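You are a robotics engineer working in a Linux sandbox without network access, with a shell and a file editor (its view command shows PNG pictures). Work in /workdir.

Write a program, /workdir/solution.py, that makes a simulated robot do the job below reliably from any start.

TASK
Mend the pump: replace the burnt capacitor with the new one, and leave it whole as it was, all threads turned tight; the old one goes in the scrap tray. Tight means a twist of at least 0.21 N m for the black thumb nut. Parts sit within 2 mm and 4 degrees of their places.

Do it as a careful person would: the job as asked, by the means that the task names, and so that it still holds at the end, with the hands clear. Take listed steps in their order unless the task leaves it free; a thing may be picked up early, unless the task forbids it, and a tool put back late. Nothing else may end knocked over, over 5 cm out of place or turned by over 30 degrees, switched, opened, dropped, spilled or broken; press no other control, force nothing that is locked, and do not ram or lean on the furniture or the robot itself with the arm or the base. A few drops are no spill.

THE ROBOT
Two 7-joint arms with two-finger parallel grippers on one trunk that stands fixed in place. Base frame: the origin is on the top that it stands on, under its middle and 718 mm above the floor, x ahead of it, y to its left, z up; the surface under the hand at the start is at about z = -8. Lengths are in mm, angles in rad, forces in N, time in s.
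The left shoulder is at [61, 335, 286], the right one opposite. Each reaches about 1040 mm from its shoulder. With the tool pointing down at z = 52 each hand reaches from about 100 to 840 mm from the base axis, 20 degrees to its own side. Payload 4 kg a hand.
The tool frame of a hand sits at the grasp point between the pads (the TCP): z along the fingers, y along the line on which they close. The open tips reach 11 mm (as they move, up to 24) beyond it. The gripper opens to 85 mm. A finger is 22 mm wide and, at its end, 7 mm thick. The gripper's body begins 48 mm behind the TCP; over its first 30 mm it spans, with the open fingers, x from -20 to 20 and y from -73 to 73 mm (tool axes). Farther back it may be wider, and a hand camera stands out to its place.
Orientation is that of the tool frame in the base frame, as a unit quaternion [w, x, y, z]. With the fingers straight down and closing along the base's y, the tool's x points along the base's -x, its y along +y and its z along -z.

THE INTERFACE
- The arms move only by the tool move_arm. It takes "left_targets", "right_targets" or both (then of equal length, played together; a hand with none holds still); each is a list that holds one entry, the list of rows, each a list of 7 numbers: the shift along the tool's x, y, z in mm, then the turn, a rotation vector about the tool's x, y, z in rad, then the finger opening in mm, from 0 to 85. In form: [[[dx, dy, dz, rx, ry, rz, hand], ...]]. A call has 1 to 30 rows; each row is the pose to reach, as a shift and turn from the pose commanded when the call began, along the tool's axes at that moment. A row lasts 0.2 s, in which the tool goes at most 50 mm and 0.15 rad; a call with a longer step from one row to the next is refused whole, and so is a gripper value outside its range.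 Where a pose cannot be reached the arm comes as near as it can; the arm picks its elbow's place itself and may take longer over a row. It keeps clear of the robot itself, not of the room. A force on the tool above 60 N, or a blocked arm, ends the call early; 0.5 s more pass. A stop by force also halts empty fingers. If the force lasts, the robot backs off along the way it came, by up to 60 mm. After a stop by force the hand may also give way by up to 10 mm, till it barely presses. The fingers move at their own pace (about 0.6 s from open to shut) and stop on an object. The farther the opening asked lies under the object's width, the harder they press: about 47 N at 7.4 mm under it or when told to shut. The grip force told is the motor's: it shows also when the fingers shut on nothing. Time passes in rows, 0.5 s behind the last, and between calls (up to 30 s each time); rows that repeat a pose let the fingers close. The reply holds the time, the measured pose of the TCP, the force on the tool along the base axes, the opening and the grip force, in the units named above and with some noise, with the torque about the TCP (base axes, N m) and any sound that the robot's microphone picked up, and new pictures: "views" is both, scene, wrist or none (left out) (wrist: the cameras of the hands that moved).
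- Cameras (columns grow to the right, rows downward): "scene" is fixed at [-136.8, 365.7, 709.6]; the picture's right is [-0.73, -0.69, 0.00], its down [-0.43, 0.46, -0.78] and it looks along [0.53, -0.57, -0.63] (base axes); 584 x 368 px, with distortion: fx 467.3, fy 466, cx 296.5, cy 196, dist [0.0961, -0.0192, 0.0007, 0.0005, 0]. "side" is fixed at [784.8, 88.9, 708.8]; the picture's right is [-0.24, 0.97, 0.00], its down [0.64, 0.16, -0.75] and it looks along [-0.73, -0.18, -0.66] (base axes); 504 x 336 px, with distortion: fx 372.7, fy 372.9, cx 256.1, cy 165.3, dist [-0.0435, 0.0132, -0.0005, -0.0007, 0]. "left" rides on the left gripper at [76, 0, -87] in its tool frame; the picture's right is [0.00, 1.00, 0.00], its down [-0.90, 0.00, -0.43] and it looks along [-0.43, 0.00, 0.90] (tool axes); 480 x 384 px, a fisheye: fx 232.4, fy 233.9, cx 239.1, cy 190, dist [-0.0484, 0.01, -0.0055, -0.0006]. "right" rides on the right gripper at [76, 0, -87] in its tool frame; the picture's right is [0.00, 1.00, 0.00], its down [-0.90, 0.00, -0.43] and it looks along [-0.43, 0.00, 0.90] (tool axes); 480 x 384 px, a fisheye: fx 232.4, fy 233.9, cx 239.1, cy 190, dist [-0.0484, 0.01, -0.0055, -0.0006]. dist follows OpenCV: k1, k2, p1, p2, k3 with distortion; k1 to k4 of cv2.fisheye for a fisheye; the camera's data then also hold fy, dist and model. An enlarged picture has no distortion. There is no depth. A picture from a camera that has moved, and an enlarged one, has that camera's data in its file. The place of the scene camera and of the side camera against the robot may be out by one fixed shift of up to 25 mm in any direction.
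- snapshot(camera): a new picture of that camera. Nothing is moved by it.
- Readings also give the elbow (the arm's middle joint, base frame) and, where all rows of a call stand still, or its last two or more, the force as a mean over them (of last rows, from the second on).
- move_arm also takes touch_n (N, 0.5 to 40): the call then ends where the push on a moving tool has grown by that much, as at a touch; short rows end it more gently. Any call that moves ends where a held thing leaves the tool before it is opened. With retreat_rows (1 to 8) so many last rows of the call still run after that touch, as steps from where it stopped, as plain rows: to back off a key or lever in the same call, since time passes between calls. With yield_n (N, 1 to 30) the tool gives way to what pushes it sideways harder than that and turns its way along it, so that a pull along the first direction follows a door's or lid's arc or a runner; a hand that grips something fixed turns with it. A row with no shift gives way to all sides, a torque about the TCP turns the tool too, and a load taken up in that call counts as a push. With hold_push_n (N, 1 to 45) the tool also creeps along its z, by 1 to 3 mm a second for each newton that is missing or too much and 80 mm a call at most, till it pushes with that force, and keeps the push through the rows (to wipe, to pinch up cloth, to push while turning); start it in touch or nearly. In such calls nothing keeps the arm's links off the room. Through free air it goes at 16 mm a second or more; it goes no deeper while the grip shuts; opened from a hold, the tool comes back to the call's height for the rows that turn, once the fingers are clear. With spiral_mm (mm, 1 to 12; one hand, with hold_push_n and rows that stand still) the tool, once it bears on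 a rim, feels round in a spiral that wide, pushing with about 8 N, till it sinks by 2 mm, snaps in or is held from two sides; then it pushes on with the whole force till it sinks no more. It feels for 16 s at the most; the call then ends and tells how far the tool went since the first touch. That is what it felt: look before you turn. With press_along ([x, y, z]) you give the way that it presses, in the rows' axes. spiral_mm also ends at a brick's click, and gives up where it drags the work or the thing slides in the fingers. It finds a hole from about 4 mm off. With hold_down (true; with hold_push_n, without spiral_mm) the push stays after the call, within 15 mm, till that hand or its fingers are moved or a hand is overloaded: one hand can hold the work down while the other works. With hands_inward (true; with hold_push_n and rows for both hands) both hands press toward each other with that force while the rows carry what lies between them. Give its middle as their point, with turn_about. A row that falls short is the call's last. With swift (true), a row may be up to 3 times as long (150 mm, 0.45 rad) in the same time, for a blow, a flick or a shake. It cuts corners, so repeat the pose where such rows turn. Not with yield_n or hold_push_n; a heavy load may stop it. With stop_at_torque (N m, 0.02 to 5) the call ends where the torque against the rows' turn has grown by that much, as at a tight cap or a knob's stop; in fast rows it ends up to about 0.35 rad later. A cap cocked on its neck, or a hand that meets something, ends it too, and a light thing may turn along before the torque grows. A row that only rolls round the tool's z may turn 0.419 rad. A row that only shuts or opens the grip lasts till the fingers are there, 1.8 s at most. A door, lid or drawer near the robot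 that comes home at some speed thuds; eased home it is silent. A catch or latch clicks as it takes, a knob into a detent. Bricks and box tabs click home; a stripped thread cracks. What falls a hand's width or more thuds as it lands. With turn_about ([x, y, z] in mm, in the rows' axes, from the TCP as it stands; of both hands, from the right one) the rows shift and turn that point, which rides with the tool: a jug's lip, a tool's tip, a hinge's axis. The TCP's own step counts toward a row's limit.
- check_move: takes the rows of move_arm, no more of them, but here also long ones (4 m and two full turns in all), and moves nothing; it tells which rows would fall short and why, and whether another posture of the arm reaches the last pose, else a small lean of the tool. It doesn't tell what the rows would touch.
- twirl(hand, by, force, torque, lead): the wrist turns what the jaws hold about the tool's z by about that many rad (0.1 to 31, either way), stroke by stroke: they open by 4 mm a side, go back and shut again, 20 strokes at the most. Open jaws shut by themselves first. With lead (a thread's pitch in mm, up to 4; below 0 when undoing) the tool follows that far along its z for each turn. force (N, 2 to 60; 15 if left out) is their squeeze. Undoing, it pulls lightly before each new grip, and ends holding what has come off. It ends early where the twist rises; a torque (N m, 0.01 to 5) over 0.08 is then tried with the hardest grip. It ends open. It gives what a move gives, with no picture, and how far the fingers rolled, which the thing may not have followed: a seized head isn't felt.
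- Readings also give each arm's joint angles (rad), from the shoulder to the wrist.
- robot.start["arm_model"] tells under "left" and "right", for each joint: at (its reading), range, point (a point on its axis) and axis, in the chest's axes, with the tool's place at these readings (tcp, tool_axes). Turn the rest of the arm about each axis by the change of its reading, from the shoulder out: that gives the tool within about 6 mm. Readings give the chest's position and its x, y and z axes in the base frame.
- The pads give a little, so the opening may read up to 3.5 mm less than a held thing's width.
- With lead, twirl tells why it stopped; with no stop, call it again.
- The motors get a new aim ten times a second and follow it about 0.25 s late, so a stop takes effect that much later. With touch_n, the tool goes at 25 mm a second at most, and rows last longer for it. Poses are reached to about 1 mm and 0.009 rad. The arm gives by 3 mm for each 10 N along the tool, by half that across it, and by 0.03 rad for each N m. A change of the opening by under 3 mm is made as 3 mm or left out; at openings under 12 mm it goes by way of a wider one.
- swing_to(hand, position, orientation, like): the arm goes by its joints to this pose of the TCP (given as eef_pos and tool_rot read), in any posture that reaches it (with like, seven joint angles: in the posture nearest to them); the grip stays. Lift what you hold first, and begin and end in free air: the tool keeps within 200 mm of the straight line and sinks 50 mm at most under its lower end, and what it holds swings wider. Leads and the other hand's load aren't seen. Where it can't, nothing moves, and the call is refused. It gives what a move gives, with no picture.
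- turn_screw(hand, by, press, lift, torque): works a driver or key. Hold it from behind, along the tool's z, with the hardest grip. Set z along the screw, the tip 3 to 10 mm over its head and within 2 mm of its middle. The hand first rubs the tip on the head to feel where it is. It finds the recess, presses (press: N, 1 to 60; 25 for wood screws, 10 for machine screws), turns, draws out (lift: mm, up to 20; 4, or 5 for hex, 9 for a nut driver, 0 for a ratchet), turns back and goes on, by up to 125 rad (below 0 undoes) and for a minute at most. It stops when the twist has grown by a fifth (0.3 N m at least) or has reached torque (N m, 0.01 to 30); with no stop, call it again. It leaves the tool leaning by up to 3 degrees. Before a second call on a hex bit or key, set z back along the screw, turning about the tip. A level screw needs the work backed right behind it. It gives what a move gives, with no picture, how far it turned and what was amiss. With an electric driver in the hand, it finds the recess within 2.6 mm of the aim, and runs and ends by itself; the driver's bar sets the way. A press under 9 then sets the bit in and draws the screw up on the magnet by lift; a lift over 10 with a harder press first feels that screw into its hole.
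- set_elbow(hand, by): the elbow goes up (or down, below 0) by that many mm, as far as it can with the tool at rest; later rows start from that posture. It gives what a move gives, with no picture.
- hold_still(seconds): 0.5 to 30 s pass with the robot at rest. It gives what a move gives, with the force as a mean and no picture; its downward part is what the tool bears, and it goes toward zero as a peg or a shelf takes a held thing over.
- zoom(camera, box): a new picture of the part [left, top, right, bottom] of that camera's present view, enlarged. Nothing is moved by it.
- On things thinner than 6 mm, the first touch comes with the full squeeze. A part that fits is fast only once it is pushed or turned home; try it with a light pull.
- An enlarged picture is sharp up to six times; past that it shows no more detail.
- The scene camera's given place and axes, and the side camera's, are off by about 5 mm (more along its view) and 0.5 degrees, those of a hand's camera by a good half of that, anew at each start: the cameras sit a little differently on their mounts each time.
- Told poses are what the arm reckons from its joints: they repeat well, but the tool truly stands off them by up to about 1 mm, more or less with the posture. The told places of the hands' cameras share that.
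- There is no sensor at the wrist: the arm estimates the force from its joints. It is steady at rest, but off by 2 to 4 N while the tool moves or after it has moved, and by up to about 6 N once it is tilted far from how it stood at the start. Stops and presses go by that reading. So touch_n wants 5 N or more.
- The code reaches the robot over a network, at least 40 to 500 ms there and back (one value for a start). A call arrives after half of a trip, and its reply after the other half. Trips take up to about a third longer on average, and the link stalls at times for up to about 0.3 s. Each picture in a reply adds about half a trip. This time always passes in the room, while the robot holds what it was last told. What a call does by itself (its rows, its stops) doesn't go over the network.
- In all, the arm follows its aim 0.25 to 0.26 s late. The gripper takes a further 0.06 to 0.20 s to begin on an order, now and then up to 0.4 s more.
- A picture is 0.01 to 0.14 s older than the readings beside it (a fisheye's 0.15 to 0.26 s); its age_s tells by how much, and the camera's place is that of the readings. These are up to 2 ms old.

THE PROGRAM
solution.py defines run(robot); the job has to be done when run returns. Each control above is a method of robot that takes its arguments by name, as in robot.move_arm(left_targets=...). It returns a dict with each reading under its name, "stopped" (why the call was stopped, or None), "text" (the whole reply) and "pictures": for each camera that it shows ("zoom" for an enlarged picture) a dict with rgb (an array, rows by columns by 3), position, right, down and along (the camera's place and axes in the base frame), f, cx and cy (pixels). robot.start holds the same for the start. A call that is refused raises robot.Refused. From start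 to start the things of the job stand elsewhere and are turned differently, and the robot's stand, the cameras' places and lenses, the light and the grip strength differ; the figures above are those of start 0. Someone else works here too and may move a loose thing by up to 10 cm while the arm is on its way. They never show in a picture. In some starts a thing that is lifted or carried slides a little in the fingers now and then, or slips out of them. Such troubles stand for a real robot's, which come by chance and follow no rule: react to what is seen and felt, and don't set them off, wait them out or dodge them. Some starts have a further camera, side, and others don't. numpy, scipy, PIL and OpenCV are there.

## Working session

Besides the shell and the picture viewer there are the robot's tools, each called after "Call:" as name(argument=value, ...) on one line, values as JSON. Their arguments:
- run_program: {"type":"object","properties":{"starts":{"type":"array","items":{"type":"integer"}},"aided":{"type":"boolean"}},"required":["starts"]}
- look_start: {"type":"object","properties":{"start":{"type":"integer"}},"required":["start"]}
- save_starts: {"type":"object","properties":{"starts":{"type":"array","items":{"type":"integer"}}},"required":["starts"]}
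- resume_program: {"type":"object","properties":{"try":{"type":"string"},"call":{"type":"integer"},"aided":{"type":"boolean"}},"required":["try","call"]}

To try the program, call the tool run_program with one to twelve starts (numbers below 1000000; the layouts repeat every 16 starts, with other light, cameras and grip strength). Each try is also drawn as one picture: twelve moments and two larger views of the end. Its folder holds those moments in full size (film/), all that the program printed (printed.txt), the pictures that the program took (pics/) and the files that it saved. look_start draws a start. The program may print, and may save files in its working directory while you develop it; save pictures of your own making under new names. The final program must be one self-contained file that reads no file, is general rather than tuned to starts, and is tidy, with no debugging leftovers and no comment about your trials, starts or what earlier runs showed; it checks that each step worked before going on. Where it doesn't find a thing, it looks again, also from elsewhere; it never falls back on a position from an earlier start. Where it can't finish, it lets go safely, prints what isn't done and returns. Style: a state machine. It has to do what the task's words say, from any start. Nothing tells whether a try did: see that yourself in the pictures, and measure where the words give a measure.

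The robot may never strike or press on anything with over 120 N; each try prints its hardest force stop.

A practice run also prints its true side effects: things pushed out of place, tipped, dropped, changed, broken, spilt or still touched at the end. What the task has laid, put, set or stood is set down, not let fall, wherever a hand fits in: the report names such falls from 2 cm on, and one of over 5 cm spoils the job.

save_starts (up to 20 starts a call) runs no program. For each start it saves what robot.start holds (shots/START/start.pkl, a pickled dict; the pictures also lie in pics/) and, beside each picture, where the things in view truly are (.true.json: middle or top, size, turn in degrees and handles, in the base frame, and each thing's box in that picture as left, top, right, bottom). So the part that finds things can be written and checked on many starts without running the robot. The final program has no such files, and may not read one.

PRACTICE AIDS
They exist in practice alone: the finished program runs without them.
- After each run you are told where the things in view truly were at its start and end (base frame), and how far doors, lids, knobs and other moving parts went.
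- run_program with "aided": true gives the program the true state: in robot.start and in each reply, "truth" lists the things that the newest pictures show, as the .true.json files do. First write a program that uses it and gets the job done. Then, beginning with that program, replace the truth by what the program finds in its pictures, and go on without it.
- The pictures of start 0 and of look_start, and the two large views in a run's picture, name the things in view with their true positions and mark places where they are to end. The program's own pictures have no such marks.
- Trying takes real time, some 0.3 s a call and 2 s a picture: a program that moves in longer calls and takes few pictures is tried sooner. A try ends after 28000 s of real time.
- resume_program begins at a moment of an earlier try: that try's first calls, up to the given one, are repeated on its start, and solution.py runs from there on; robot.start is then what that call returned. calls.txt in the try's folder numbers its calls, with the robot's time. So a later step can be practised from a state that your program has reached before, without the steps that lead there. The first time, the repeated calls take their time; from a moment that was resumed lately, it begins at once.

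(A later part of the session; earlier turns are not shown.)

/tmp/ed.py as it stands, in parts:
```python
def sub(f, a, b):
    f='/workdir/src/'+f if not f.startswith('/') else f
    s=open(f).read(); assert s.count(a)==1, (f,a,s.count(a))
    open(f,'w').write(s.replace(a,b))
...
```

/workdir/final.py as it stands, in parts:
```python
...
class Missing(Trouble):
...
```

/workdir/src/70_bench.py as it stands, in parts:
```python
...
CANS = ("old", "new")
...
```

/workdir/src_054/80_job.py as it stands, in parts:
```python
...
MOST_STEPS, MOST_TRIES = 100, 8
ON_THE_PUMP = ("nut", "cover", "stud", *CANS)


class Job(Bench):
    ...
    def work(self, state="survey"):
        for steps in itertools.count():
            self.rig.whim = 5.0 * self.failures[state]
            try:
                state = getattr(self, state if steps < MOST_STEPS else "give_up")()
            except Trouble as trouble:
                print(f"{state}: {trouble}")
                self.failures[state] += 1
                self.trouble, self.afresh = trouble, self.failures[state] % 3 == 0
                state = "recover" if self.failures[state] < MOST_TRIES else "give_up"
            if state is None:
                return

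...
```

```bash
cd /workdir && cat src/70_bench.py
```

```text
# ---------------------------------------------------------------- finding, taking and putting things

ROLLS = np.arange(12) * math.pi / 6
CANS = ("old", "new")
PLAIN, PLAIN_BLADES = 0.45, 0.35        # how much of a thing's edges has to be found


def lying(middle, yaw):
    """The pose of a capacitor that lies with its middle there."""
    return frame(middle, heading(yaw), Z) @ shift(z=-LOOKS["new"].middle[2])


class Bench:
    """Knows where the things are, and how the hands look at them, take them and put them down."""

    def __init__(self, robot):
        self.rig = Rig(robot)
        self.main, self.helper = self.rig.arms
        self.size = 1.0
        self.places, self.fitted = {}, {"nut", "cover", "old"}
        self.views, self.misses = [arm.eye.first for arm in self.rig.arms], []

    # -- where things are

    @property
    def socket(self):
        return self.places["pump"] @ pose(SOCKET * self.size)

    @property
    def deck(self):
        """The middle of the pump's flat top, which is the cover's or the board."""
        return apply(self.places["pump"], BOARD * self.size * (1, 1, "cover" not in self.fitted))

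    @property
    def tray_floor(self):
        return self.places["tray"] @ shift(z=3)

    def middle(self, name, T=None):
        T = self.places[name] if T is None else T
        return apply(T, look_of(name, T).middle * self.size)

    def note(self, name, T):
        self.places[name] = T
        self.rig.solids[name] = solids_of(name, T, 1.0 if name in ("tray", "block", "leaflet") else self.size)

    def note_pump(self, T):
        for name in ("pump", "stud", *self.fitted):
            self.note(name, self.socket if name in CANS else T)

    def note_seen(self, name, T):
        if name == "pump" or name in self.fitted:
            self.note_pump(T)
        else:
            self.note(name, T)

    def note_fall(self, name, T):
        """Notes a thing that left the hand at T as lying on the table below."""
        foot = np.array([*T[:2, 3], self.rig.table])
        if name in self.fitted:
            self.note_pump(self.places["pump"])
        elif name in CANS:
            self.note(name, lying(foot + CAN_RADIUS * self.size * Z, 0))
        else:
            self.note(name, upright(foot + COVER_HEIGHT * self.size * (name == "cover") * Z, bearing(T[:3, 0])))

    # -- looking

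    def rests(self, arm):
        return arm.ranked([downward(arm.berth, yaw) for yaw in ROLLS], 85)

    def rest(self, arm):
        """Takes the arm out of the other's way."""
        rests = self.rests(arm)
        if gap(arm.pose, rests[0])[0] > 30:
            arm.travel(rests)

    def stances(self, point, heights, ahead=0.0):
        """Tool poses from which the camera sees the point, and what each costs."""
        poses, costs = [], []
        for yaw, height in itertools.product(ROLLS, heights):
            for lean in (0 * X, 0.35 * X, -0.35 * X, 0.35 * Y, -0.35 * Y, 0.7 * X, -0.7 * X, 0.7 * Y, -0.7 * Y):
                poses.append(downward(point, yaw) @ spin(lean) @ shift(x=-ahead, z=-height))
                costs.append(20 * np.linalg.norm(lean) + 0.08 * (height - heights[0]))
        poses = np.array(poses)
        sights = (poses @ self.main.eye.mount)[:, :3, 3] - point
        marks = point + sights[:, None] * np.linspace(0.25, 1, 10)[:, None]
        free = np.min([self.rig.distance(marks, (*CANS, "nut", "stud"))] + [s.distance(marks) for s in MAST], (0, 2))
        return poses, costs + 2 * np.clip(20 - free, 0, 35)

    def face(self, arm, point, heights=(70, 130, 200), ahead=15.0):
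        """Brings the hand to where its camera sees the point."""
        poses, costs = self.stances(point, heights, ahead)
        self.rest(arm.other)
        arm.travel(arm.ranked(poses, 85, costs, back=0), None if arm.holds else 85)

    def peer(self, arm, point, T, ahead, height):
        """The same for a hand that is to stay turned as in T; the point comes to lie ahead of the fingers."""
        poses = [pose(point, T[:3, :3]) @ shift(x=-ahead, z=-height - more) for more in (0, 40, 80)]
        self.rest(arm.other)
        try:
            arm.travel(arm.ranked(poses, arm.width, np.array([0, 8, 16]), back=0))
        except Barred:
            self.face(arm, point, (height, height + 60), ahead)

    def looker(self, point):
        """The hand that is best placed to look at the point."""
        poses, costs = self.stances(point, (70, 130, 200))
        return max(self.rig.arms, key=lambda arm: (arm.rate(poses, 85) - costs).max())

    def fit(self, name, views, T, spread, slack, pivot=None):
        return EdgeFit(name, views, T, self.size, spread, pivot).best(slack)

    def sightings(self, name, views, height=None):
        """Poses that the thing may have, by the oblongs in the views that nothing known hides; the likeliest first."""
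        look, height = LOOKS[name], self.middle(name)[2] if height is None else height
        ignore = self.rig.solids if height > self.rig.table + 100 else (name, "tray", "block", "nut", *CANS)
        votes = []
        for view in views:
            own = patches(view, look, height, self.size)
            rays = np.linspace(own * (1, 1, 0) + height * Z, view.pose[:3, 3], 40)
            votes.append(own[self.rig.distance(rays, ignore).min(0) > -6])
        found = []
        for T, weight in candidates(votes, height, 0.35 * look.radius):
            misses = sum(name == what and np.linalg.norm(T[:3, 3] - lead) < 20 for what, lead in self.misses)
            yaw = bearing(T[:3, 0]) + math.pi * (T[:3, 0] @ self.places.get(name, T)[:3, 0] < 0)
            if weight > 1.5 and -10 < self.rig.trunk_distance(T[None, :3, 3]) < 700:
                T = frame(T[:3, 3], heading(yaw), Z) if look.lies else upright(T[:3, 3], yaw)
                found.append((weight * 0.5 ** misses, T @ pose(-look.middle * self.size)))
        return [T for _, T in sorted(found, key=lambda sighting: -sighting[0])]

    def fit_nut(self, view, T, sway):
        """Fits a loose nut that is tilted as in T, give or take the sway, with either face turned to the camera."""
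        near, far = (self.fit("nut", [view], end, [6, 6, 2 + 10 * sway, sway, sway, 0.2], 10, pose(T[:3, 3]))
                     for end in view.nearest_first(T, reversed_nut(T, self.size)))
        return near if shows_collar(view, near[0], self.size) and near[1] > far[1] - 0.12 else far

    def recognise_nut(self, view, T, foot):
        """If it has fallen, it may lean on something or stand on its edge."""
        for sway, plain in ((0.01, PLAIN), (0.2, PLAIN + 0.05)):
            nut, found = self.fit_nut(view, T, sway)
            if found > plain:
                return nut
        poses = [frame(foot + NUT_WIDTH / 2 * self.size * Z, heading(yaw), Z) @ spin(NUT_FLAT * Z) @ shift(z=-10)
                 for yaw in np.arange(24) * math.pi / 12]
        fits = [EdgeFit("nut", [view], T, self.size, [6, 6, 1, 0.01, 0.01, 0.1], pose(foot)) for T in poses]
        nut, found = self.fit_nut(view, max(fits, key=lambda fit: fit.settle(np.zeros(6), 12)).best(12)[0], 0.1)
        return nut if found > PLAIN + 0.1 else None

    def right_way_round(self, view, can):
        """A capacitor's blades show plainly at its near end, unless something stands in front; at the far end, less."""
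        ends = view.nearest_first(can, reversed_can(can, self.size))
        if self.rig.distance(np.linspace(apply(ends[0], -BLADE_LENGTH * Z), view.pose[:3, 3], 50), CANS).min() < 0:
            return can
        near, far = (fit_blades([view], end, self.size)[1] for end in ends)
        return ends[0 if 2 * near - far > 0.48 else 1]

    def recognise_cover(self, view, T, foot):
        """If it has fallen, it may lean on something or lie on any of its faces."""
        def best(poses, spread, pivot=None):
            return max((self.fit("cover", [view], each, spread, 10, pivot) for each in poses), key=lambda fit: fit[1])

        leaning = [6, 6, 6, 0.1, 0.1, 0.1]
        if tipped(T):
            yaw = bearing(T[:3, np.abs(T[2, :3]).argmin()])
            poses = [upright(foot, yaw + more) @ cover_with(face, self.size)
                     for more in (0, math.pi / 2) for face in (X, Y, Z)]
            cover, found = best(poses, [6, 6, 1, 0.01, 0.01, 0.1], pose(self.middle("cover", T)))
            if found < PLAIN + 0.1:
                cover, found = best([cover], leaning)
        else:
            cover = level_cover(view, T[2, 3], self.size, 1.5)
            if cover is not None or "cover" in self.fitted:
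                return cover
            cover, found = best([T, *signed_covers(view, T[2, 3], self.size, 6, 0.1)], leaning)
        return right_way_up(view, cover, self.size, T) if found > PLAIN and is_grey(view, cover, self.size) else None

    def recognise(self, name, view, T):
        """The true pose of a thing that the view is to show near T, or None if it does not."""
        middle = self.middle(name, T)
        foot = np.r_[middle[:2], self.deck[2] if middle[2] > self.deck[2] - 10 else self.rig.table]
        if name == "cover":
            return self.recognise_cover(view, T, foot)
        if name == "pump":
            T, found = self.fit("board" if self.fitted else "socket", [view], T, [6, 6, 0.3, 1e-4, 1e-4, 0.06], 8)
        elif name == "nut":
            return self.recognise_nut(view, T, foot)
        elif name in CANS:
            T = lying(foot + (CAN_RADIUS * self.size + 1) * Z, bearing(T[:3, 2]))
            for _ in range(2):
                T, found = self.fit(name, [view], frame(T[:3, 3], T[:3, 2], Z), [3, 6, 6, 0.2, 0.12, 1e-4], 10)
            T = self.right_way_round(view, T)
        else:
            return next((seen for seen in self.sightings(name, [view]) if gap(seen, T)[0] < 130), None)
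        return T if found > PLAIN else None

    def see(self, arm, name):
        """Notes just where the thing is, looking from where the hand is."""
        T = self.places[name]
        T = self.recognise(name, arm.eye.zoom(self.middle(name), look_of(name, T).radius), T)
        if T is None:
            raise Missing(name)
        self.note_seen(name, T)

    def see_cover(self, arm, T):
        """Looks at the cover with the hand turned as in T."""
        self.peer(arm, self.middle("cover"), T, 35 if arm.holds else 18, 75)
        self.see(arm, "cover")

    def see_board(self, arm, T):
        """The same for the open pump."""
        self.peer(arm, self.middle("pump"), T, 35, 135)
        self.see(arm, "pump")

    def leads(self, name, views):
        """The likeliest sightings of a thing; a loose one may lie on the table or on top of the pump."""
        if name == "pump" or name in self.fitted:
            return self.sightings(name, views)[:3]
        found = []
        for look in (look for look in LOOKS if look.startswith(name)):
            low, high = (self.sightings(look, views, floor + LOOKS[look].height * self.size)
                         for floor in (self.rig.table, self.deck[2]))
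            found += [T for T in high if np.linalg.norm(T[:2, 3] - self.deck[:2]) < 60][:1] + low[:3]
        return found

    def search(self, name):
        """Looks for the thing in ever wider rings round where it was, and more closely at what may be it."""
        if name == "pump" or name in self.fitted:
            name = "cover" if "cover" in self.fitted else "pump"
        last, views, tried = self.middle(name), [], []
        for spot in (last, *(last + ring(80, n=4)), self.deck, *(last + ring(180, n=7)), None):
            if spot is None:
                views += self.views
            else:
                with contextlib.suppress(Barred):
                    arm = self.looker(spot)
                    self.face(arm, spot, (160, 240, 320), 40)
                    views.append(arm.eye.zoom(spot, 100 if name == "nut" else 140))
            for T in self.leads(name, views) if views else ():
                point = self.middle(name, T)
                if all(np.linalg.norm(point - lead) > 15 for lead in tried):
                    tried.append(point)
                    with contextlib.suppress(Barred):
                        arm = self.looker(point)
                        self.face(arm, point)
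                        T = self.recognise(name, arm.eye.zoom(point, look_of(name, T).radius + 5), T)
                        if T is not None and self.rig.trunk_distance(self.middle(name, T)[None]) > -10:
                            return self.note_seen(name, T)
        raise Missing(name)

    # -- taking and putting

    def hold(self, arm, name, grasp):
        arm.holds, arm.grasp, arm.held_width = name, grasp, arm.width
        arm.load = balls_of(name, grasp, self.size)
        self.rig.solids.pop(name, None)

    def reach(self, arm, T, opening, back=50.0):
        """The open hand goes to the pose; it feels its way over the last stretch."""
        arm.travel(T @ shift(z=-back), opening, within=0.7)
        if arm.meets(T) and gap(arm.pose, T)[0] > 6:
            raise Trouble(f"the {arm.name} hand met something on its way in")

    def take(self, arm, name, width, squeeze=85.0):
        """Shuts the hand on the thing, which has to be about that wide."""
        arm.grip(width - squeeze)
        if not (arm.squeezes and abs(arm.width - width) < 4.5):
            raise Trouble(f"the {arm.name} hand has no proper hold of the {name}")
        self.hold(arm, name, inverse(arm.pose) @ self.places[name])

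    def check_grasp(self, arm, views=()):
        """Looks how the load sits in the hand, also in the given views of it; tells whether it was plain to see."""
        roll, radius = {"nut": (0.2, 30), "cover": (0.02, 60)}.get(arm.holds, (0.05 * abs(arm.grasp[0, 2]) + 1e-4, 45))
        views = [arm.eye.zoom(apply(arm.pose, arm.load[:, :3].mean(0)), radius).within(arm.pose), *views]

        def fit(grasp, slide):
            return self.fit(arm.holds, views, grasp, [slide, 1.5, slide, 0.04, 0.04 * slide, roll], 7, np.eye(4))

        grasp, found = fit(arm.grasp, 3)
        swings = [shift(z=8) @ spin(angle * Y) @ shift(z=-8) for angle in (-0.5, -0.17, 0.17, 0.5)]
        others = [fit(move @ arm.grasp, 4) for move in (*swings, pose(-12 * arm.pose[2, :3]))]
        slid, plainer = fit(max(others, key=lambda result: result[1] * (gap(result[0], arm.grasp)[0] < 25))[0], 2)
        if plainer > found + 0.03:
            grasp, found = slid, plainer
        if found > PLAIN - 0.05:
            self.hold(arm, arm.holds, grasp)
        return found > PLAIN - 0.05

    def check_slide(self, arm):
        """The same for a grasp that is known well: the look counts only if it shows that the load has slid."""
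        known = arm.grasp
        self.check_grasp(arm)
        distance, angle = gap(known, arm.grasp)
        if distance < 1.5 and angle < 0.04:
            self.hold(arm, arm.holds, known)

    def let_go(self, arm, spread=12.0):
        """Opens the hand and notes where its load stays."""
        self.note(arm.holds, arm.pose @ arm.grasp)
        arm.holds, arm.load = None, ()
        arm.grip(arm.width + spread)

    def free_spots(self, arm, near, count=80):
        """The free places on the table that suit the arm best, and what each costs."""
        spots = np.array([(*(near[:2] + offset), self.rig.table)
                          for offset in np.mgrid[-390:391:30, -390:391:30].reshape(2, -1).T])
        spots = spots[self.rig.inland(spots) > -10]
        room = np.minimum(self.rig.distance(spots + 15 * Z), self.rig.trunk_distance(spots + 50 * Z))
        costs = 0.04 * np.linalg.norm(spots - near, axis=1) + 0.3 * np.clip(90 - room, 0, None) + self.rig.brink(spots)
        costs += 0.2 * np.clip(190 - self.rig.distance(spots, set(self.rig.solids) - {"new"}), 0, None)
        costs -= arm.rate([downward(spot + 40 * Z, 0) for spot in spots], 0, self.rig.solids, 0).clip(-25)
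        best = np.argsort(costs)[:count]
        return spots[best], costs[best]

    def upside(self, arm):
        """The roll that turns a lying capacitor's held side up."""
        return inverse(frame((0, 0, 0), Z, -arm.grasp[2, :3]))

    def lower(self, arm, poses, leeway=8.0):
        """Sets the load down where the first of the tool poses with a free way puts it, and lets go once it stands."""
        T = shift(z=-45) @ arm.travel(shift(z=45) @ poses)
        if arm.meets(shift(z=leeway) @ T):
            raise Trouble(f"something is in the way of the {arm.holds}")
        if not arm.feel(shift(z=-leeway - 2) @ T):
            raise Trouble(f"the {arm.holds} finds nothing to stand on")
        self.let_go(arm)
        arm.rise(50)

    def stands(self, arm):
        """Poses of the load, on a floor at the origin, in which it can be let go; and what each costs."""
        uprightness = -arm.grasp[2, 2]
        if arm.holds in CANS and uprightness > 0.7:
            return leaning_cans(self.size)
        if arm.holds in CANS:
            T = lying(CAN_RADIUS * self.size * Z, 0) @ self.upside(arm)
        elif arm.holds == "cover":
            T = cover_with(next(face for face in (Z, X, -X, Y, -Y, -Z) if face @ arm.grasp[2, :3] < -0.55), self.size)
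        elif -0.9 < uprightness < 0.4:
            T = frame(NUT_WIDTH / 2 * self.size * Z, X, Z) @ self.upside(arm)
        else:
            T = np.eye(4) if uprightness > 0 else reversed_nut(np.eye(4), self.size)
        return np.array([spin(yaw * Z) @ T for yaw in ROLLS]), np.zeros(len(ROLLS))

    def park(self, arm, leeway=8.0):
        """Sets the load down on a free spot near the pump; the nut or a tipped cover with room for its best grasp."""
        (spots, spot_costs), (stands, costs) = self.free_spots(arm, self.places["pump"][:3, 3]), self.stands(arm)
        spots, costs = np.array([pose(spot) for spot in spots])[:, None], np.add.outer(spot_costs, costs).ravel()
        if arm.holds == "nut" or (arm.holds == "cover" and tipped(stands[0])):
            choice, opening = (loose_nut_grasps, 42) if arm.holds == "nut" else (tipped_cover_grasps, 80)
            grasps = [poses[costs.argmin()] for poses, costs in (choice(T, self.size) for T in stands)]
            costs -= self.main.emptied().rate(spots @ grasps, opening, ("table",)).clip(-100) / 2
        poses = arm.ranked(spots @ stands @ inverse(arm.grasp), arm.width + 25, costs, ("table",), other=True)
        self.lower(arm, poses[::3], leeway)

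    def back_off(self, arm):
        """Draws the hand out from among the things, a loaded one upward, and then away from the robot."""
        if not arm.holds and arm.squeezes:
            arm.grip(arm.width + 12)
        for _ in range(4):
            if arm.gaps(arm.joints, arm.width)[0] < 15:
                arm.play(line(arm.aim, shift(z=25) @ arm.aim if arm.holds else arm.aim @ shift(z=-25), 5))
        for _ in range(3):
            poses = [pose(20 * way) @ arm.aim for way in (0 * X, X, -X, Y, -Y, Z)]
            best = arm.clearance(arm.chain.solve(poses, arm.joints)[0], arm.width).clip(None, 10).round().argmax()
            if best:
                arm.play(line(arm.aim, poses[best], 5))
```

```bash
cd /workdir && cat > e8.py <<'EOF'
from ed import sub
sub("src/80_job.py", '''ON_THE_PUMP = ("nut", "cover", "stud", *CANS)
''', '''ON_THE_PUMP = ("nut", "cover", "stud", *CANS)
REACHED_FOR = {"take_nut": "nut", "take_cover": "cover", "turn_cover": "cover", "pick_old": "old", "pick_new": "new"}
''')
sub("src/80_job.py", '''                self.trouble, self.afresh = trouble, self.failures[state] % 3 == 0
''', '''                self.afresh = self.failures[state] % 3 == 0
                self.trouble = Missing(REACHED_FOR[state]) if self.afresh and state in REACHED_FOR else trouble
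''')
EOF
PYTHONPATH=. python3 e8.py; awk 'length>120' src/*.py; sed -n 1,35p src/80_job.py; grep -n "class Missing" -A8 src/*.py; export OMP_NUM_THREADS=1; time python3 t/dry.py 0 4 2>&1 | tail -8; ls runs/055_start224 | head -30
```

```text
# ---------------------------------------------------------------- the job

TIGHT, TWIST_DOUBT = 0.21, 0.07             # N m: what counts as tight, and how far a mean reading may be off
STROKE, PITCH = 5 * math.pi / 6, 1.0        # five of the nut's twelve teeth; mm for each turn
HOLD_DOWN = 35.0                            # N on the board while the old capacitor is pulled
MOST_STEPS, MOST_TRIES = 100, 8
ON_THE_PUMP = ("nut", "cover", "stud", *CANS)


class Job(Bench):
    """Each state does one step, checks it and names the next state."""

    def __init__(self, robot):
        super().__init__(robot)
        self.done, self.failures = set(), collections.Counter()
        self.trouble, self.afresh, self.checked_width = None, False, 0.0

    def work(self, state="survey"):
        for steps in itertools.count():
            self.rig.whim = 5.0 * self.failures[state]
            try:
                state = getattr(self, state if steps < MOST_STEPS else "give_up")()
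            except Trouble as trouble:
                print(f"{state}: {trouble}")
                self.failures[state] += 1
                self.trouble, self.afresh = trouble, self.failures[state] % 3 == 0
                state = "recover" if self.failures[state] < MOST_TRIES else "give_up"
            if state is None:
                return

    def next_step(self):
        """The state that follows from what is on the pump and in the hands."""
        arm, closing = self.holder, "new" in self.fitted
src/10_geom.py:28:class Missing(Trouble):
src/10_geom.py-29-    def __init__(self, name):
src/10_geom.py-30-        super().__init__(f"the {name} is not where it was")
src/10_geom.py-31-        self.name = name
src/10_geom.py-32-
src/10_geom.py-33-
src/10_geom.py-34-# ---------------------------------------------------------------- geometry
src/10_geom.py-35-
src/10_geom.py-36-def unit(v):
0 1 right {'l': 8, 'r': 8} 361 16s nut [ 78. 159.] cover [ 138. -103.] press [14.  6.] z[-0.  -0.7 -0.7] RELAY right 55 to [ 213. -253.    1.] meet [ 410. -144.  198.] TROUBLE tighten: the nut is not tight yet @['tighten']
4 1 left {'r': 8, 'l': 8} 437 16s nut [177.  -6.] cover [ 49. 547.] press [ -6. -16.] z[ 0.4  0.9 -0.4] RELAY right 64 to [158. 151.   1.] meet [118.  27. 217.] TROUBLE tighten: the nut is not tight yet @['tighten']
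calls.txt
film
film.png
job000_survey.pk
job025_measure.pk
job065_unscrew.pk
job096_park_nut.pk
job103_take_cover.pk
job113_park_cover.pk
job118_pull_old.pk
job140_scrap_old.pk
job151_check_tray.pk
job156_pick_new.pk
job170_relay_new.pk
job177_pick_new.pk
job192_hand_over.pk
job204_check_blades.pk
job210_plug_in.pk
job231_press_home.pk
job231_take_cover.pk
job243_recover.pk
job252_take_cover.pk
job252_turn_cover.pk
job265_park_cover.pk
job272_take_cover.pk
job272_turn_cover.pk
job281_park_cover.pk
job288_take_cover.pk
job288_turn_cover.pk
job298_park_cover.pkTraceback (most recent call last):
  File "/workdir/e8.py", line 2, in <module>
    sub("src/80_job.py", '''ON_THE_PUMP = ("nut", "cover", "stud", *CANS)
    ~~~^^^^^^^^^^^^^^^^^^^^^^^^^^^^^^^^^^^^^^^^^^^^^^^^^^^^^^^^^^^^^^^^^^
    ''', '''ON_THE_PUMP = ("nut", "cover", "stud", *CANS)
    ^^^^^^^^^^^^^^^^^^^^^^^^^^^^^^^^^^^^^^^^^^^^^^^^^^^^^
    REACHED_FOR = {"take_nut": "nut", "take_cover": "cover", "turn_cover": "cover", "pick_old": "old", "pick_new": "new"}
    ^^^^^^^^^^^^^^^^^^^^^^^^^^^^^^^^^^^^^^^^^^^^^^^^^^^^^^^^^^^^^^^^^^^^^^^^^^^^^^^^^^^^^^^^^^^^^^^^^^^^^^^^^^^^^^^^^^^^^
    ''')
    ^^^^
  File "/workdir/ed.py", line 3, in sub
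    s=open(f).read(); assert s.count(a)==1, (f,a,s.count(a))
      ~~~~^^^
FileNotFoundError: [Errno 2] No such file or directory: '/workdir/src/src/80_job.py'

real	0m32.672s
user	0m31.322s
sys	0m1.340s
```

```bash
cd /workdir && sed -i 's#"src/80_job.py"#"80_job.py"#' e8.py && PYTHONPATH=. python3 e8.py; awk 'length>120' src/*.py; diff src/80_job.py src_054/80_job.py; ls runs/055_start224 | sed -n 30,50p; python3 mk.py go.py runs/055_start224 319_recover; ls -la solution.py
```

```text
10d9
< REACHED_FOR = {"take_nut": "nut", "take_cover": "cover", "turn_cover": "cover", "pick_old": "old", "pick_new": "new"}
29,30c28
<                 self.afresh = self.failures[state] % 3 == 0
<                 self.trouble = Missing(REACHED_FOR[state]) if self.afresh and state in REACHED_FOR else trouble
---
>                 self.trouble, self.afresh = trouble, self.failures[state] % 3 == 0
job298_park_cover.pk
job305_take_cover.pk
job318_fit_cover.pk
job319_recover.pk
job340_give_up.pk
job340_recover.pk
job340_take_cover.pk
job340_turn_cover.pk
log.txt
pics
printed.txt
solution.py
start.pk
v003_survey_fr.pkl
v003_survey_fr.png
v006_survey_fr.pkl
v006_survey_fr.png
v008_survey_fr.pkl
v008_survey_fr.png
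v010_survey_fr.pkl
v010_survey_fr.png
-rw-r--r-- 1 agent agent 136288 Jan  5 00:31 solution.py
```

Call:
resume_program(try="055_start224", call=319, aided=true)

```text
start 224: the program ran to its end; ended at 1201 s after 178 calls; force stops 0; side effects: none; picture: runs/056_start224/film.png
truly, at the start (base frame, mm): blue water pump middle [286.0, -41.0, 83.0], turned -76.0 degrees; grey terminal cover middle [283.0, -29.0, 136.0], turned -76.0 degrees; new capacitor middle [275.0, 95.0, 6.0], turned -91.0 degrees; black thumb nut middle [288.0, -51.0, 176.0], turned -62.0 degrees; scrap tray top [355.0, -207.0, -4.0], turned -81.0 degrees; water pump leaflet middle [505.0, -13.0, 118.0], turned -79.0 degrees; spares block middle [243.0, 149.0, 2.0], turned -90.0 degrees; work cloth middle [615.0, 231.0, -7.0], its own corners [[263.0, 567.0, -6.0], [468.0, -223.0, -7.0], [925.0, -70.0, -7.0], [774.0, 651.0, -6.0]], 100% lying open; scrap tray middle [355.0, -207.0, 5.0], turned -81.0 degrees
truly, at the end (base frame, mm): blue water pump middle [286.0, -41.0, 83.0], turned -76.0 degrees; grey terminal cover middle [283.0, -29.0, 136.0], turned -76.0 degrees; new capacitor middle [279.0, -13.0, 130.0], turned 104.0 degrees; black thumb nut middle [289.0, -51.0, 174.0], turned 34.0 degrees; burnt capacitor middle [355.0, -206.0, 10.0], turned -170.0 degrees; scrap tray top [355.0, -207.0, -4.0], turned -81.0 degrees
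truly, parts that move: red side cutters handle turns from 0 (shut) to 38 (open) degrees: -0 at the start, -0 to -0 on the way, -0 at the end; orange side cutters handle turns from 0 (shut) to 38 (open) degrees: 0 at the start, 0 to 0 on the way, 0 at the end
END finish 1200.7 right
```

```bash
cd /workdir && cat src/*.py > solution.py && cp solution.py final.py && rm -rf src_057 && cp -r src src_057 && md5sum solution.py && python3 -c "import ast;ast.parse(open('solution.py').read())" && grep -n "open(\|pickle\|truth\|print(" solution.py
```

```text
789926a82a8011ac92ca2602211d3614  solution.py
1715:                print(f"{state}: {trouble}")
1797:        print("Not done:", "; ".join(step for step, done in steps.items() if not done) or "the hands are not at rest")
```

Call:
run_program(starts=[316,317,318,319,320,321,322,323,324,325,326,327])

```text
start 316: the program ran to its end; ended at 862 s after 347 calls; force stops 0; side effects: none; picture: runs/057_start316/film.png
truly, at the start (base frame, mm): blue water pump middle [205.0, -75.0, 94.0], turned -90.0 degrees; grey terminal cover middle [205.0, -63.0, 149.0], turned -90.0 degrees; new capacitor middle [155.0, 151.0, 17.0], turned 155.0 degrees; black thumb nut middle [205.0, -86.0, 190.0], turned 106.0 degrees; scrap tray top [298.0, -288.0, 3.0], turned -52.0 degrees; water pump leaflet middle [469.0, -48.0, 131.0], turned -77.0 degrees; scrap tray middle [298.0, -288.0, 12.0], turned -52.0 degrees
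truly, at the end (base frame, mm): blue water pump middle [205.0, -75.0, 94.0], turned -90.0 degrees; grey terminal cover middle [205.0, -62.0, 149.0], turned -90.0 degrees; new capacitor middle [205.0, -45.0, 142.0], turned -90.0 degrees; black thumb nut middle [205.0, -86.0, 188.0], turned 69.0 degrees; burnt capacitor middle [301.0, -288.0, 18.0], turned 66.0 degrees; scrap tray top [298.0, -288.0, 3.0], turned -52.0 degrees
truly, parts that move: red side cutters handle turns from 0 (shut) to 38 (open) degrees: -0 at the start, -0 to -0 on the way, -0 at the end; orange side cutters handle turns from 0 (shut) to 38 (open) degrees: -0 at the start, -0 to -0 on the way, -0 at the end

start 317: the program ran to its end; ended at 1068 s after 387 calls; force stops 0; side effects: none; picture: runs/057_start317/film.png
truly, at the start (base frame, mm): blue water pump middle [234.0, 30.0, 95.0], turned -110.0 degrees; grey terminal cover middle [239.0, 42.0, 150.0], turned -110.0 degrees; new capacitor middle [207.0, 297.0, 13.0], turned 86.0 degrees; black thumb nut middle [231.0, 20.0, 190.0], turned -110.0 degrees; scrap tray top [288.0, -216.0, 3.0], turned -97.0 degrees; water pump leaflet middle [476.0, 34.0, 125.0], turned -84.0 degrees; spares block middle [202.0, 224.0, 9.0], turned -97.0 degrees; work cloth middle [608.0, 267.0, -1.0], its own corners [[288.0, 635.0, 0.0], [419.0, -171.0, -1.0], [888.0, -61.0, -1.0], [805.0, 671.0, 0.0]], 100% lying open; ball bearing middle [722.0, 354.0, 68.0], turned -84.0 degrees
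truly, at the end (base frame, mm): blue water pump middle [234.0, 30.0, 95.0], turned -110.0 degrees; grey terminal cover middle [239.0, 42.0, 150.0], turned -110.0 degrees; new capacitor middle [245.0, 58.0, 143.0], turned 71.0 degrees; black thumb nut middle [230.0, 19.0, 190.0], turned -123.0 degrees; burnt capacitor middle [291.0, -210.0, 18.0], turned 164.0 degrees; scrap tray top [289.0, -215.0, 3.0], turned -97.0 degrees
truly, parts that move: red side cutters handle turns from 0 (shut) to 38 (open) degrees: -0 at the start, -0 to -0 on the way, -0 at the end; orange side cutters handle turns from 0 (shut) to 38 (open) degrees: 0 at the start, 0 to 0 on the way, 0 at the end
take_cover: the cover slipped out of the left hand

start 318: the program ran to its end; ended at 1095 s after 360 calls; force stops 0; side effects: none; picture: runs/057_start318/film.png
truly, at the start (base frame, mm): blue water pump middle [225.0, -174.0, 94.0], turned -74.0 degrees; grey terminal cover middle [221.0, -161.0, 150.0], turned -74.0 degrees; new capacitor middle [340.0, 173.0, 12.0], turned 49.0 degrees; black thumb nut middle [228.0, -184.0, 190.0], turned -74.0 degrees; scrap tray top [226.0, -419.0, 1.0], turned -73.0 degrees; water pump leaflet middle [456.0, -208.0, 130.0], turned -95.0 degrees; work cloth middle [628.0, -4.0, -3.0], its own corners [[382.0, 416.0, -1.0], [362.0, -399.0, -3.0], [843.0, -378.0, -3.0], [897.0, 356.0, -2.0]], 100% lying open; spares block middle [235.0, 27.0, 7.0], turned -92.0 degrees; ball bearing middle [756.0, 60.0, 60.0], turned -95.0 degrees
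truly, at the end (base frame, mm): blue water pump middle [225.0, -174.0, 94.0], turned -74.0 degrees; grey terminal cover middle [221.0, -162.0, 150.0], turned -74.0 degrees; new capacitor middle [217.0, -144.0, 144.0], turned -73.0 degrees; black thumb nut middle [228.0, -184.0, 190.0], turned 138.0 degrees; burnt capacitor middle [225.0, -421.0, 16.0], turned 138.0 degrees; scrap tray top [226.0, -419.0, 1.0], turned -73.0 degrees
truly, parts that move: red side cutters handle turns from 0 (shut) to 38 (open) degrees: -0 at the start, -0 to -0 on the way, -0 at the end

start 319: the program ran to its end; ended at 987 s after 331 calls; force stops 0; side effects: none; picture: runs/057_start319/film.png
truly, at the start (base frame, mm): blue water pump middle [264.0, -66.0, 90.0], turned -79.0 degrees; grey terminal cover middle [261.0, -54.0, 143.0], turned -79.0 degrees; new capacitor middle [244.0, 141.0, 13.0], turned -99.0 degrees; black thumb nut middle [266.0, -76.0, 182.0], turned 168.0 degrees; scrap tray top [283.0, -257.0, 3.0], turned -73.0 degrees; water pump leaflet middle [462.0, -7.0, 123.0], turned -78.0 degrees; scrap tray middle [283.0, -257.0, 12.0], turned -73.0 degrees; red side cutters middle [659.0, 67.0, 8.0], turned 57.0 degrees
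truly, at the end (base frame, mm): blue water pump middle [263.0, -67.0, 90.0], turned -80.0 degrees; grey terminal cover middle [260.0, -55.0, 143.0], turned -80.0 degrees; new capacitor middle [258.0, -38.0, 137.0], turned -79.0 degrees; black thumb nut middle [265.0, -77.0, 181.0], turned 97.0 degrees; burnt capacitor middle [283.0, -251.0, 17.0], turned 16.0 degrees; scrap tray top [283.0, -257.0, 3.0], turned -73.0 degrees
truly, parts that move: red side cutters handle turns from 0 (shut) to 38 (open) degrees: -0 at the start, -0 to -0 on the way, -0 at the end; orange side cutters handle turns from 0 (shut) to 38 (open) degrees: -0 at the start, -0 to -0 on the way, -0 at the end

start 320: the program ran to its end; ended at 1049 s after 426 calls; force stops 0; side effects: none; picture: runs/057_start320/film.png
truly, at the start (base frame, mm): blue water pump middle [286.0, -41.0, 83.0], turned -76.0 degrees; grey terminal cover middle [283.0, -29.0, 136.0], turned -76.0 degrees; new capacitor middle [275.0, 95.0, 6.0], turned -91.0 degrees; black thumb nut middle [288.0, -51.0, 176.0], turned -62.0 degrees; scrap tray top [355.0, -207.0, -4.0], turned -81.0 degrees; scrap tray middle [355.0, -207.0, 5.0], turned -81.0 degrees; water pump leaflet middle [505.0, -13.0, 118.0], turned -79.0 degrees; spares block middle [243.0, 149.0, 2.0], turned -90.0 degrees
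truly, at the end (base frame, mm): blue water pump middle [286.0, -41.0, 83.0], turned -76.0 degrees; grey terminal cover middle [282.0, -30.0, 136.0], turned -76.0 degrees; new capacitor middle [279.0, -13.0, 130.0], turned -76.0 degrees; black thumb nut middle [288.0, -51.0, 174.0], turned 0.0 degrees; burnt capacitor middle [354.0, -203.0, 10.0], turned -172.0 degrees; scrap tray top [355.0, -207.0, -4.0], turned -81.0 degrees
truly, parts that move: red side cutters handle turns from 0 (shut) to 38 (open) degrees: -0 at the start, -0 to -0 on the way, -0 at the end; orange side cutters handle turns from 0 (shut) to 38 (open) degrees: 0 at the start, 0 to 0 on the way, 0 at the end

start 321: the program ran to its end; ended at 1090 s after 375 calls; force stops 0; side effects: none; picture: runs/057_start321/film.png
truly, at the start (base frame, mm): blue water pump middle [223.0, 41.0, 86.0], turned -84.0 degrees; grey terminal cover middle [222.0, 53.0, 138.0], turned -84.0 degrees; new capacitor middle [220.0, 168.0, 9.0], turned -69.0 degrees; black thumb nut middle [224.0, 31.0, 177.0], turned -61.0 degrees; scrap tray top [247.0, -156.0, -1.0], turned -52.0 degrees; water pump leaflet middle [461.0, 74.0, 121.0], turned -81.0 degrees; scrap tray middle [247.0, -156.0, 7.0], turned -52.0 degrees; spares block middle [206.0, 248.0, 5.0], turned -54.0 degrees
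truly, at the end (base frame, mm): blue water pump middle [223.0, 40.0, 86.0], turned -84.0 degrees; grey terminal cover middle [222.0, 53.0, 138.0], turned -85.0 degrees; new capacitor middle [220.0, 69.0, 132.0], turned -84.0 degrees; black thumb nut middle [224.0, 30.0, 176.0], turned 24.0 degrees; burnt capacitor middle [244.0, -159.0, 13.0], turned -143.0 degrees; scrap tray top [247.0, -156.0, -1.0], turned -52.0 degrees
truly, parts that move: red side cutters handle turns from 0 (shut) to 38 (open) degrees: -0 at the start, -0 to -0 on the way, -0 at the end; orange side cutters handle turns from 0 (shut) to 38 (open) degrees: 0 at the start, 0 to 0 on the way, 0 at the end

start 322: the program ran to its end; ended at 924 s after 359 calls; force stops 0; side effects: none; picture: runs/057_start322/film.png
truly, at the start (base frame, mm): blue water pump middle [292.0, -14.0, 90.0], turned -86.0 degrees; grey terminal cover middle [291.0, -2.0, 144.0], turned -86.0 degrees; new capacitor middle [265.0, 233.0, 11.0], turned 117.0 degrees; black thumb nut middle [292.0, -24.0, 183.0], turned 109.0 degrees; scrap tray top [191.0, -277.0, 1.0], turned -100.0 degrees; water pump leaflet middle [467.0, -90.0, 125.0], turned -103.0 degrees; spares block middle [317.0, 175.0, 7.0], turned -77.0 degrees
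truly, at the end (base frame, mm): blue water pump middle [292.0, -14.0, 90.0], turned -86.0 degrees; grey terminal cover middle [291.0, -2.0, 144.0], turned -87.0 degrees; new capacitor middle [290.0, 15.0, 138.0], turned 94.0 degrees; black thumb nut middle [292.0, -25.0, 183.0], turned -130.0 degrees; burnt capacitor middle [192.0, -278.0, 16.0], turned 139.0 degrees; scrap tray top [191.0, -277.0, 1.0], turned -100.0 degrees
truly, parts that move: red side cutters handle turns from 0 (shut) to 38 (open) degrees: -0 at the start, -0 to -0 on the way, -0 at the end; orange side cutters handle turns from 0 (shut) to 38 (open) degrees: 0 at the start, 0 to 0 on the way, 0 at the end

start 323: the program ran to its end; ended at 867 s after 346 calls; force stops 0; side effects: none; picture: runs/057_start323/film.png
truly, at the start (base frame, mm): blue water pump middle [125.0, -3.0, 89.0], turned -104.0 degrees; grey terminal cover middle [128.0, 10.0, 145.0], turned -104.0 degrees; new capacitor middle [282.0, 221.0, 11.0], turned 134.0 degrees; black thumb nut middle [123.0, -13.0, 185.0], turned 63.0 degrees; scrap tray top [183.0, -240.0, -2.0], turned -73.0 degrees; water pump leaflet middle [468.0, -89.0, 117.0], turned -102.0 degrees; spares block middle [263.0, 165.0, 4.0], turned -92.0 degrees; scrap tray middle [183.0, -240.0, 7.0], turned -73.0 degrees
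truly, at the end (base frame, mm): blue water pump middle [125.0, -3.0, 89.0], turned -103.0 degrees; grey terminal cover middle [129.0, 9.0, 145.0], turned -103.0 degrees; new capacitor middle [133.0, 26.0, 139.0], turned -103.0 degrees; black thumb nut middle [123.0, -14.0, 185.0], turned 104.0 degrees; burnt capacitor middle [184.0, -244.0, 12.0], turned 167.0 degrees; scrap tray top [183.0, -240.0, -2.0], turned -73.0 degrees
truly, parts that move: red side cutters handle turns from 0 (shut) to 38 (open) degrees: -0 at the start, -0 to -0 on the way, -0 at the end; orange side cutters handle turns from 0 (shut) to 38 (open) degrees: 0 at the start, 0 to 0 on the way, 0 at the end

start 324: the program ran to its end; ended at 1151 s after 402 calls; force stops 0; side effects: none; picture: runs/057_start324/film.png
truly, at the start (base frame, mm): blue water pump middle [204.0, 372.0, 95.0], turned 72.0 degrees; grey terminal cover middle [199.0, 359.0, 156.0], turned 72.0 degrees; new capacitor middle [16.0, 66.0, 6.0], turned 69.0 degrees; black thumb nut middle [207.0, 384.0, 200.0], turned 72.0 degrees; scrap tray top [118.0, 634.0, -6.0], turned 63.0 degrees
truly, at the end (base frame, mm): blue water pump middle [204.0, 372.0, 95.0], turned 72.0 degrees; grey terminal cover middle [199.0, 359.0, 156.0], turned 72.0 degrees; new capacitor middle [193.0, 341.0, 149.0], turned 71.0 degrees; black thumb nut middle [207.0, 384.0, 200.0], turned -130.0 degrees; burnt capacitor middle [121.0, 641.0, 10.0], turned -27.0 degrees; scrap tray top [118.0, 634.0, -6.0], turned 63.0 degrees
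truly, parts that move: red side cutters handle turns from 0 (shut) to 38 (open) degrees: -0 at the start, -0 to -0 on the way, -0 at the end
take_cover: the cover is not where it was

start 325: the program ran to its end; ended at 1036 s after 358 calls; force stops 0; side effects: none; picture: runs/057_start325/film.png
truly, at the start (base frame, mm): blue water pump middle [153.0, -109.0, 86.0], turned -68.0 degrees; grey terminal cover middle [148.0, -98.0, 141.0], turned -68.0 degrees; new capacitor middle [307.0, 75.0, 6.0], turned -143.0 degrees; black thumb nut middle [157.0, -119.0, 183.0], turned -100.0 degrees; scrap tray top [303.0, -297.0, -5.0], turned -81.0 degrees; water pump leaflet middle [474.0, -90.0, 115.0], turned -85.0 degrees; red side cutters middle [678.0, -40.0, 0.0], turned 50.0 degrees; work cloth middle [609.0, 141.0, -8.0], its own corners [[295.0, 513.0, -7.0], [414.0, -294.0, -8.0], [885.0, -191.0, -9.0], [813.0, 542.0, -8.0]], 100% lying open; red side cutters handle middle [688.0, -64.0, 0.0], turned to -0.0 degrees (shut 0.0, open 38.0)
truly, at the end (base frame, mm): blue water pump middle [152.0, -110.0, 86.0], turned -69.0 degrees; grey terminal cover middle [148.0, -98.0, 141.0], turned -69.0 degrees; new capacitor middle [142.0, -81.0, 135.0], turned -69.0 degrees; black thumb nut middle [156.0, -120.0, 181.0], turned 79.0 degrees; burnt capacitor middle [300.0, -290.0, 10.0], turned -171.0 degrees; scrap tray top [303.0, -297.0, -5.0], turned -81.0 degrees
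truly, parts that move: red side cutters handle turns from 0 (shut) to 38 (open) degrees: -0 at the start, -0 to -0 on the way, -0 at the end; orange side cutters handle turns from 0 (shut) to 38 (open) degrees: 0 at the start, 0 to 0 on the way, 0 at the end

start 326: the program ran to its end; ended at 1135 s after 367 calls; force stops 0; side effects: none; picture: runs/057_start326/film.png
truly, at the start (base frame, mm): blue water pump middle [149.0, 31.0, 91.0], turned -105.0 degrees; grey terminal cover middle [152.0, 43.0, 149.0], turned -105.0 degrees; new capacitor middle [373.0, 149.0, 8.0], turned 145.0 degrees; black thumb nut middle [146.0, 20.0, 190.0], turned -10.0 degrees; scrap tray top [243.0, -222.0, -4.0], turned -73.0 degrees; water pump leaflet middle [453.0, -42.0, 122.0], turned -100.0 degrees; scrap tray middle [243.0, -222.0, 5.0], turned -73.0 degrees; red side cutters middle [662.0, -47.0, 2.0], turned 35.0 degrees; red side cutters handle middle [665.0, -73.0, 2.0], turned to -0.0 degrees (shut 0.0, open 38.0); emery paper middle [687.0, -120.0, -6.0], its own corners [[723.0, -78.0, -6.0], [634.0, -134.0, -4.0], [651.0, -161.0, -3.0], [740.0, -105.0, -7.0]], 100% lying open; spares block middle [277.0, 188.0, 3.0], turned -112.0 degrees; orange side cutters middle [708.0, -139.0, 0.0], turned -152.0 degrees; orange side cutters handle middle [731.0, -152.0, 0.0], turned to 0.0 degrees (shut 0.0, open 38.0)
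truly, at the end (base frame, mm): blue water pump middle [149.0, 30.0, 91.0], turned -105.0 degrees; grey terminal cover middle [152.0, 43.0, 148.0], turned -105.0 degrees; new capacitor middle [157.0, 60.0, 141.0], turned 75.0 degrees; black thumb nut middle [146.0, 19.0, 189.0], turned -158.0 degrees; burnt capacitor middle [247.0, -225.0, 12.0], turned 48.0 degrees; scrap tray top [243.0, -222.0, -4.0], turned -73.0 degrees
truly, parts that move: red side cutters handle turns from 0 (shut) to 38 (open) degrees: -0 at the start, -0 to -0 on the way, -0 at the end; orange side cutters handle turns from 0 (shut) to 38 (open) degrees: 0 at the start, 0 to 0 on the way, 0 at the end
park_nut: the nut slipped out of the right hand
relay_new: the new slipped out of the right hand

start 327: the program ran to its end; ended at 1127 s after 390 calls; force stops 0; side effects: none; picture: runs/057_start327/film.png
truly, at the start (base frame, mm): blue water pump middle [267.0, -32.0, 90.0], turned -98.0 degrees; grey terminal cover middle [269.0, -19.0, 145.0], turned -98.0 degrees; new capacitor middle [245.0, 219.0, 11.0], turned 132.0 degrees; black thumb nut middle [266.0, -42.0, 185.0], turned -98.0 degrees; scrap tray top [286.0, -289.0, -2.0], turned -58.0 degrees; water pump leaflet middle [477.0, -10.0, 118.0], turned -80.0 degrees; work cloth middle [592.0, 232.0, -6.0], its own corners [[247.0, 576.0, -5.0], [435.0, -218.0, -6.0], [895.0, -75.0, -6.0], [760.0, 648.0, -5.0]], 100% lying open; spares block middle [210.0, 161.0, 4.0], turned -99.0 degrees; ball bearing middle [700.0, 326.0, 60.0], turned -80.0 degrees; red side cutters middle [676.0, 57.0, 2.0], turned 55.0 degrees
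truly, at the end (base frame, mm): blue water pump middle [267.0, -32.0, 90.0], turned -98.0 degrees; grey terminal cover middle [269.0, -20.0, 145.0], turned -98.0 degrees; new capacitor middle [271.0, -2.0, 138.0], turned -99.0 degrees; black thumb nut middle [266.0, -43.0, 185.0], turned 19.0 degrees; burnt capacitor middle [287.0, -288.0, 13.0], turned -118.0 degrees; scrap tray top [286.0, -289.0, -2.0], turned -58.0 degrees
truly, parts that move: red side cutters handle turns from 0 (shut) to 38 (open) degrees: 0 at the start, 0 to 0 on the way, 0 at the end; orange side cutters handle turns from 0 (shut) to 38 (open) degrees: 0 at the start, 0 to 0 on the way, 0 at the end
```

```bash
cd /workdir && md5sum solution.py final.py runs/057_start316/solution.py; cat src/*.py | md5sum; for d in runs/057_*; do echo "$d: $(cat $d/printed.txt | tr '\n' '|')"; done; cat t/wr.py | head -40; tail -30 runs/057_start320/calls.txt | cut -c1-220
```

```text
789926a82a8011ac92ca2602211d3614  solution.py
789926a82a8011ac92ca2602211d3614  final.py
789926a82a8011ac92ca2602211d3614  runs/057_start316/solution.py
789926a82a8011ac92ca2602211d3614  -
runs/057_start316: 
runs/057_start317: take_cover: the cover slipped out of the left hand|
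runs/057_start318: 
runs/057_start319: 
runs/057_start320: 
runs/057_start321: 
runs/057_start322: 
runs/057_start323: 
runs/057_start324: take_cover: the cover is not where it was|
runs/057_start325: 
runs/057_start326: park_nut: the nut slipped out of the right hand|relay_new: the new slipped out of the right hand|
runs/057_start327: 
import sys,glob,re,numpy as np
np.set_printoptions(precision=2,suppress=True,linewidth=250)
runs=[]
for f in sorted(glob.glob(f'runs/{sys.argv[1]}/log.txt')):
    t=open(f).read()
    for part in t.split('== tighten')[1:]:
        part=part.split('\n==')[0]
        part=part.split(' twirl ')[-1]
        I,G=[],[]
        for l in part.split('\n'):
            m=re.match(r'\s+#\d+ move_arm \w+ n=1 .* M=\[([^]]*)\] w=([\d.]+)/([\d.]+)',l)
            if m: (G if float(m[3])>5 else I).append(float(m[1].split(',')[2])) if not (G and float(m[3])<5) else None
        if len(I)>=15 and len(G)>=15: runs.append((f.split('/')[1],np.array(I[:15]),np.array(G[1:])))
print(len(runs))
for n in (1,):
    d=np.concatenate([np.convolve(I,np.ones(n)/n,'valid')-I.mean() for _,I,_ in runs])
    print(n,'std %.3f max %.3f'%(d.std(),np.abs(d).max()))
for name,I,G in runs: print(name,'%.2f'%I.mean(),len(G),((G-I.mean())*10).round().astype(int))
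for n in (12,15):
    out=[]
    for name,I,G in runs:
        m=np.convolve(G-I[:n].mean(),np.ones(n)/n,'valid'); k=np.argmax(m>=0.35) if (m>=0.35).any() else -1
        out.append((int(k+n) if k>=0 else -1, round(float(np.convolve(G-I.mean(),np.ones(n)/n,'valid')[k]),2)))
    print(n,out)
397 1022.6 s move_arm
398 1023.3 s move_arm
399 1024.1 s move_arm
400 1024.8 s move_arm
401 1025.6 s move_arm
402 1026.3 s move_arm
403 1027.5 s move_arm
404 1028.6 s move_arm
405 1029.4 s move_arm
406 1030.1 s move_arm
407 1030.9 s move_arm
408 1031.6 s move_arm
409 1032.4 s move_arm
410 1033.1 s move_arm
411 1033.9 s move_arm
412 1034.6 s move_arm
413 1035.4 s move_arm
414 1036.1 s move_arm
415 1036.9 s move_arm
416 1037.6 s move_arm
417 1038.4 s move_arm
418 1039.1 s move_arm
419 1039.9 s move_arm
420 1041.0 s move_arm
421 1042.0 s move_arm
422 1043.2 s move_arm
423 1043.2 s zoom
424 1043.3 s zoom
425 1046.9 s move_arm
426 1049.2 s move_arm
```

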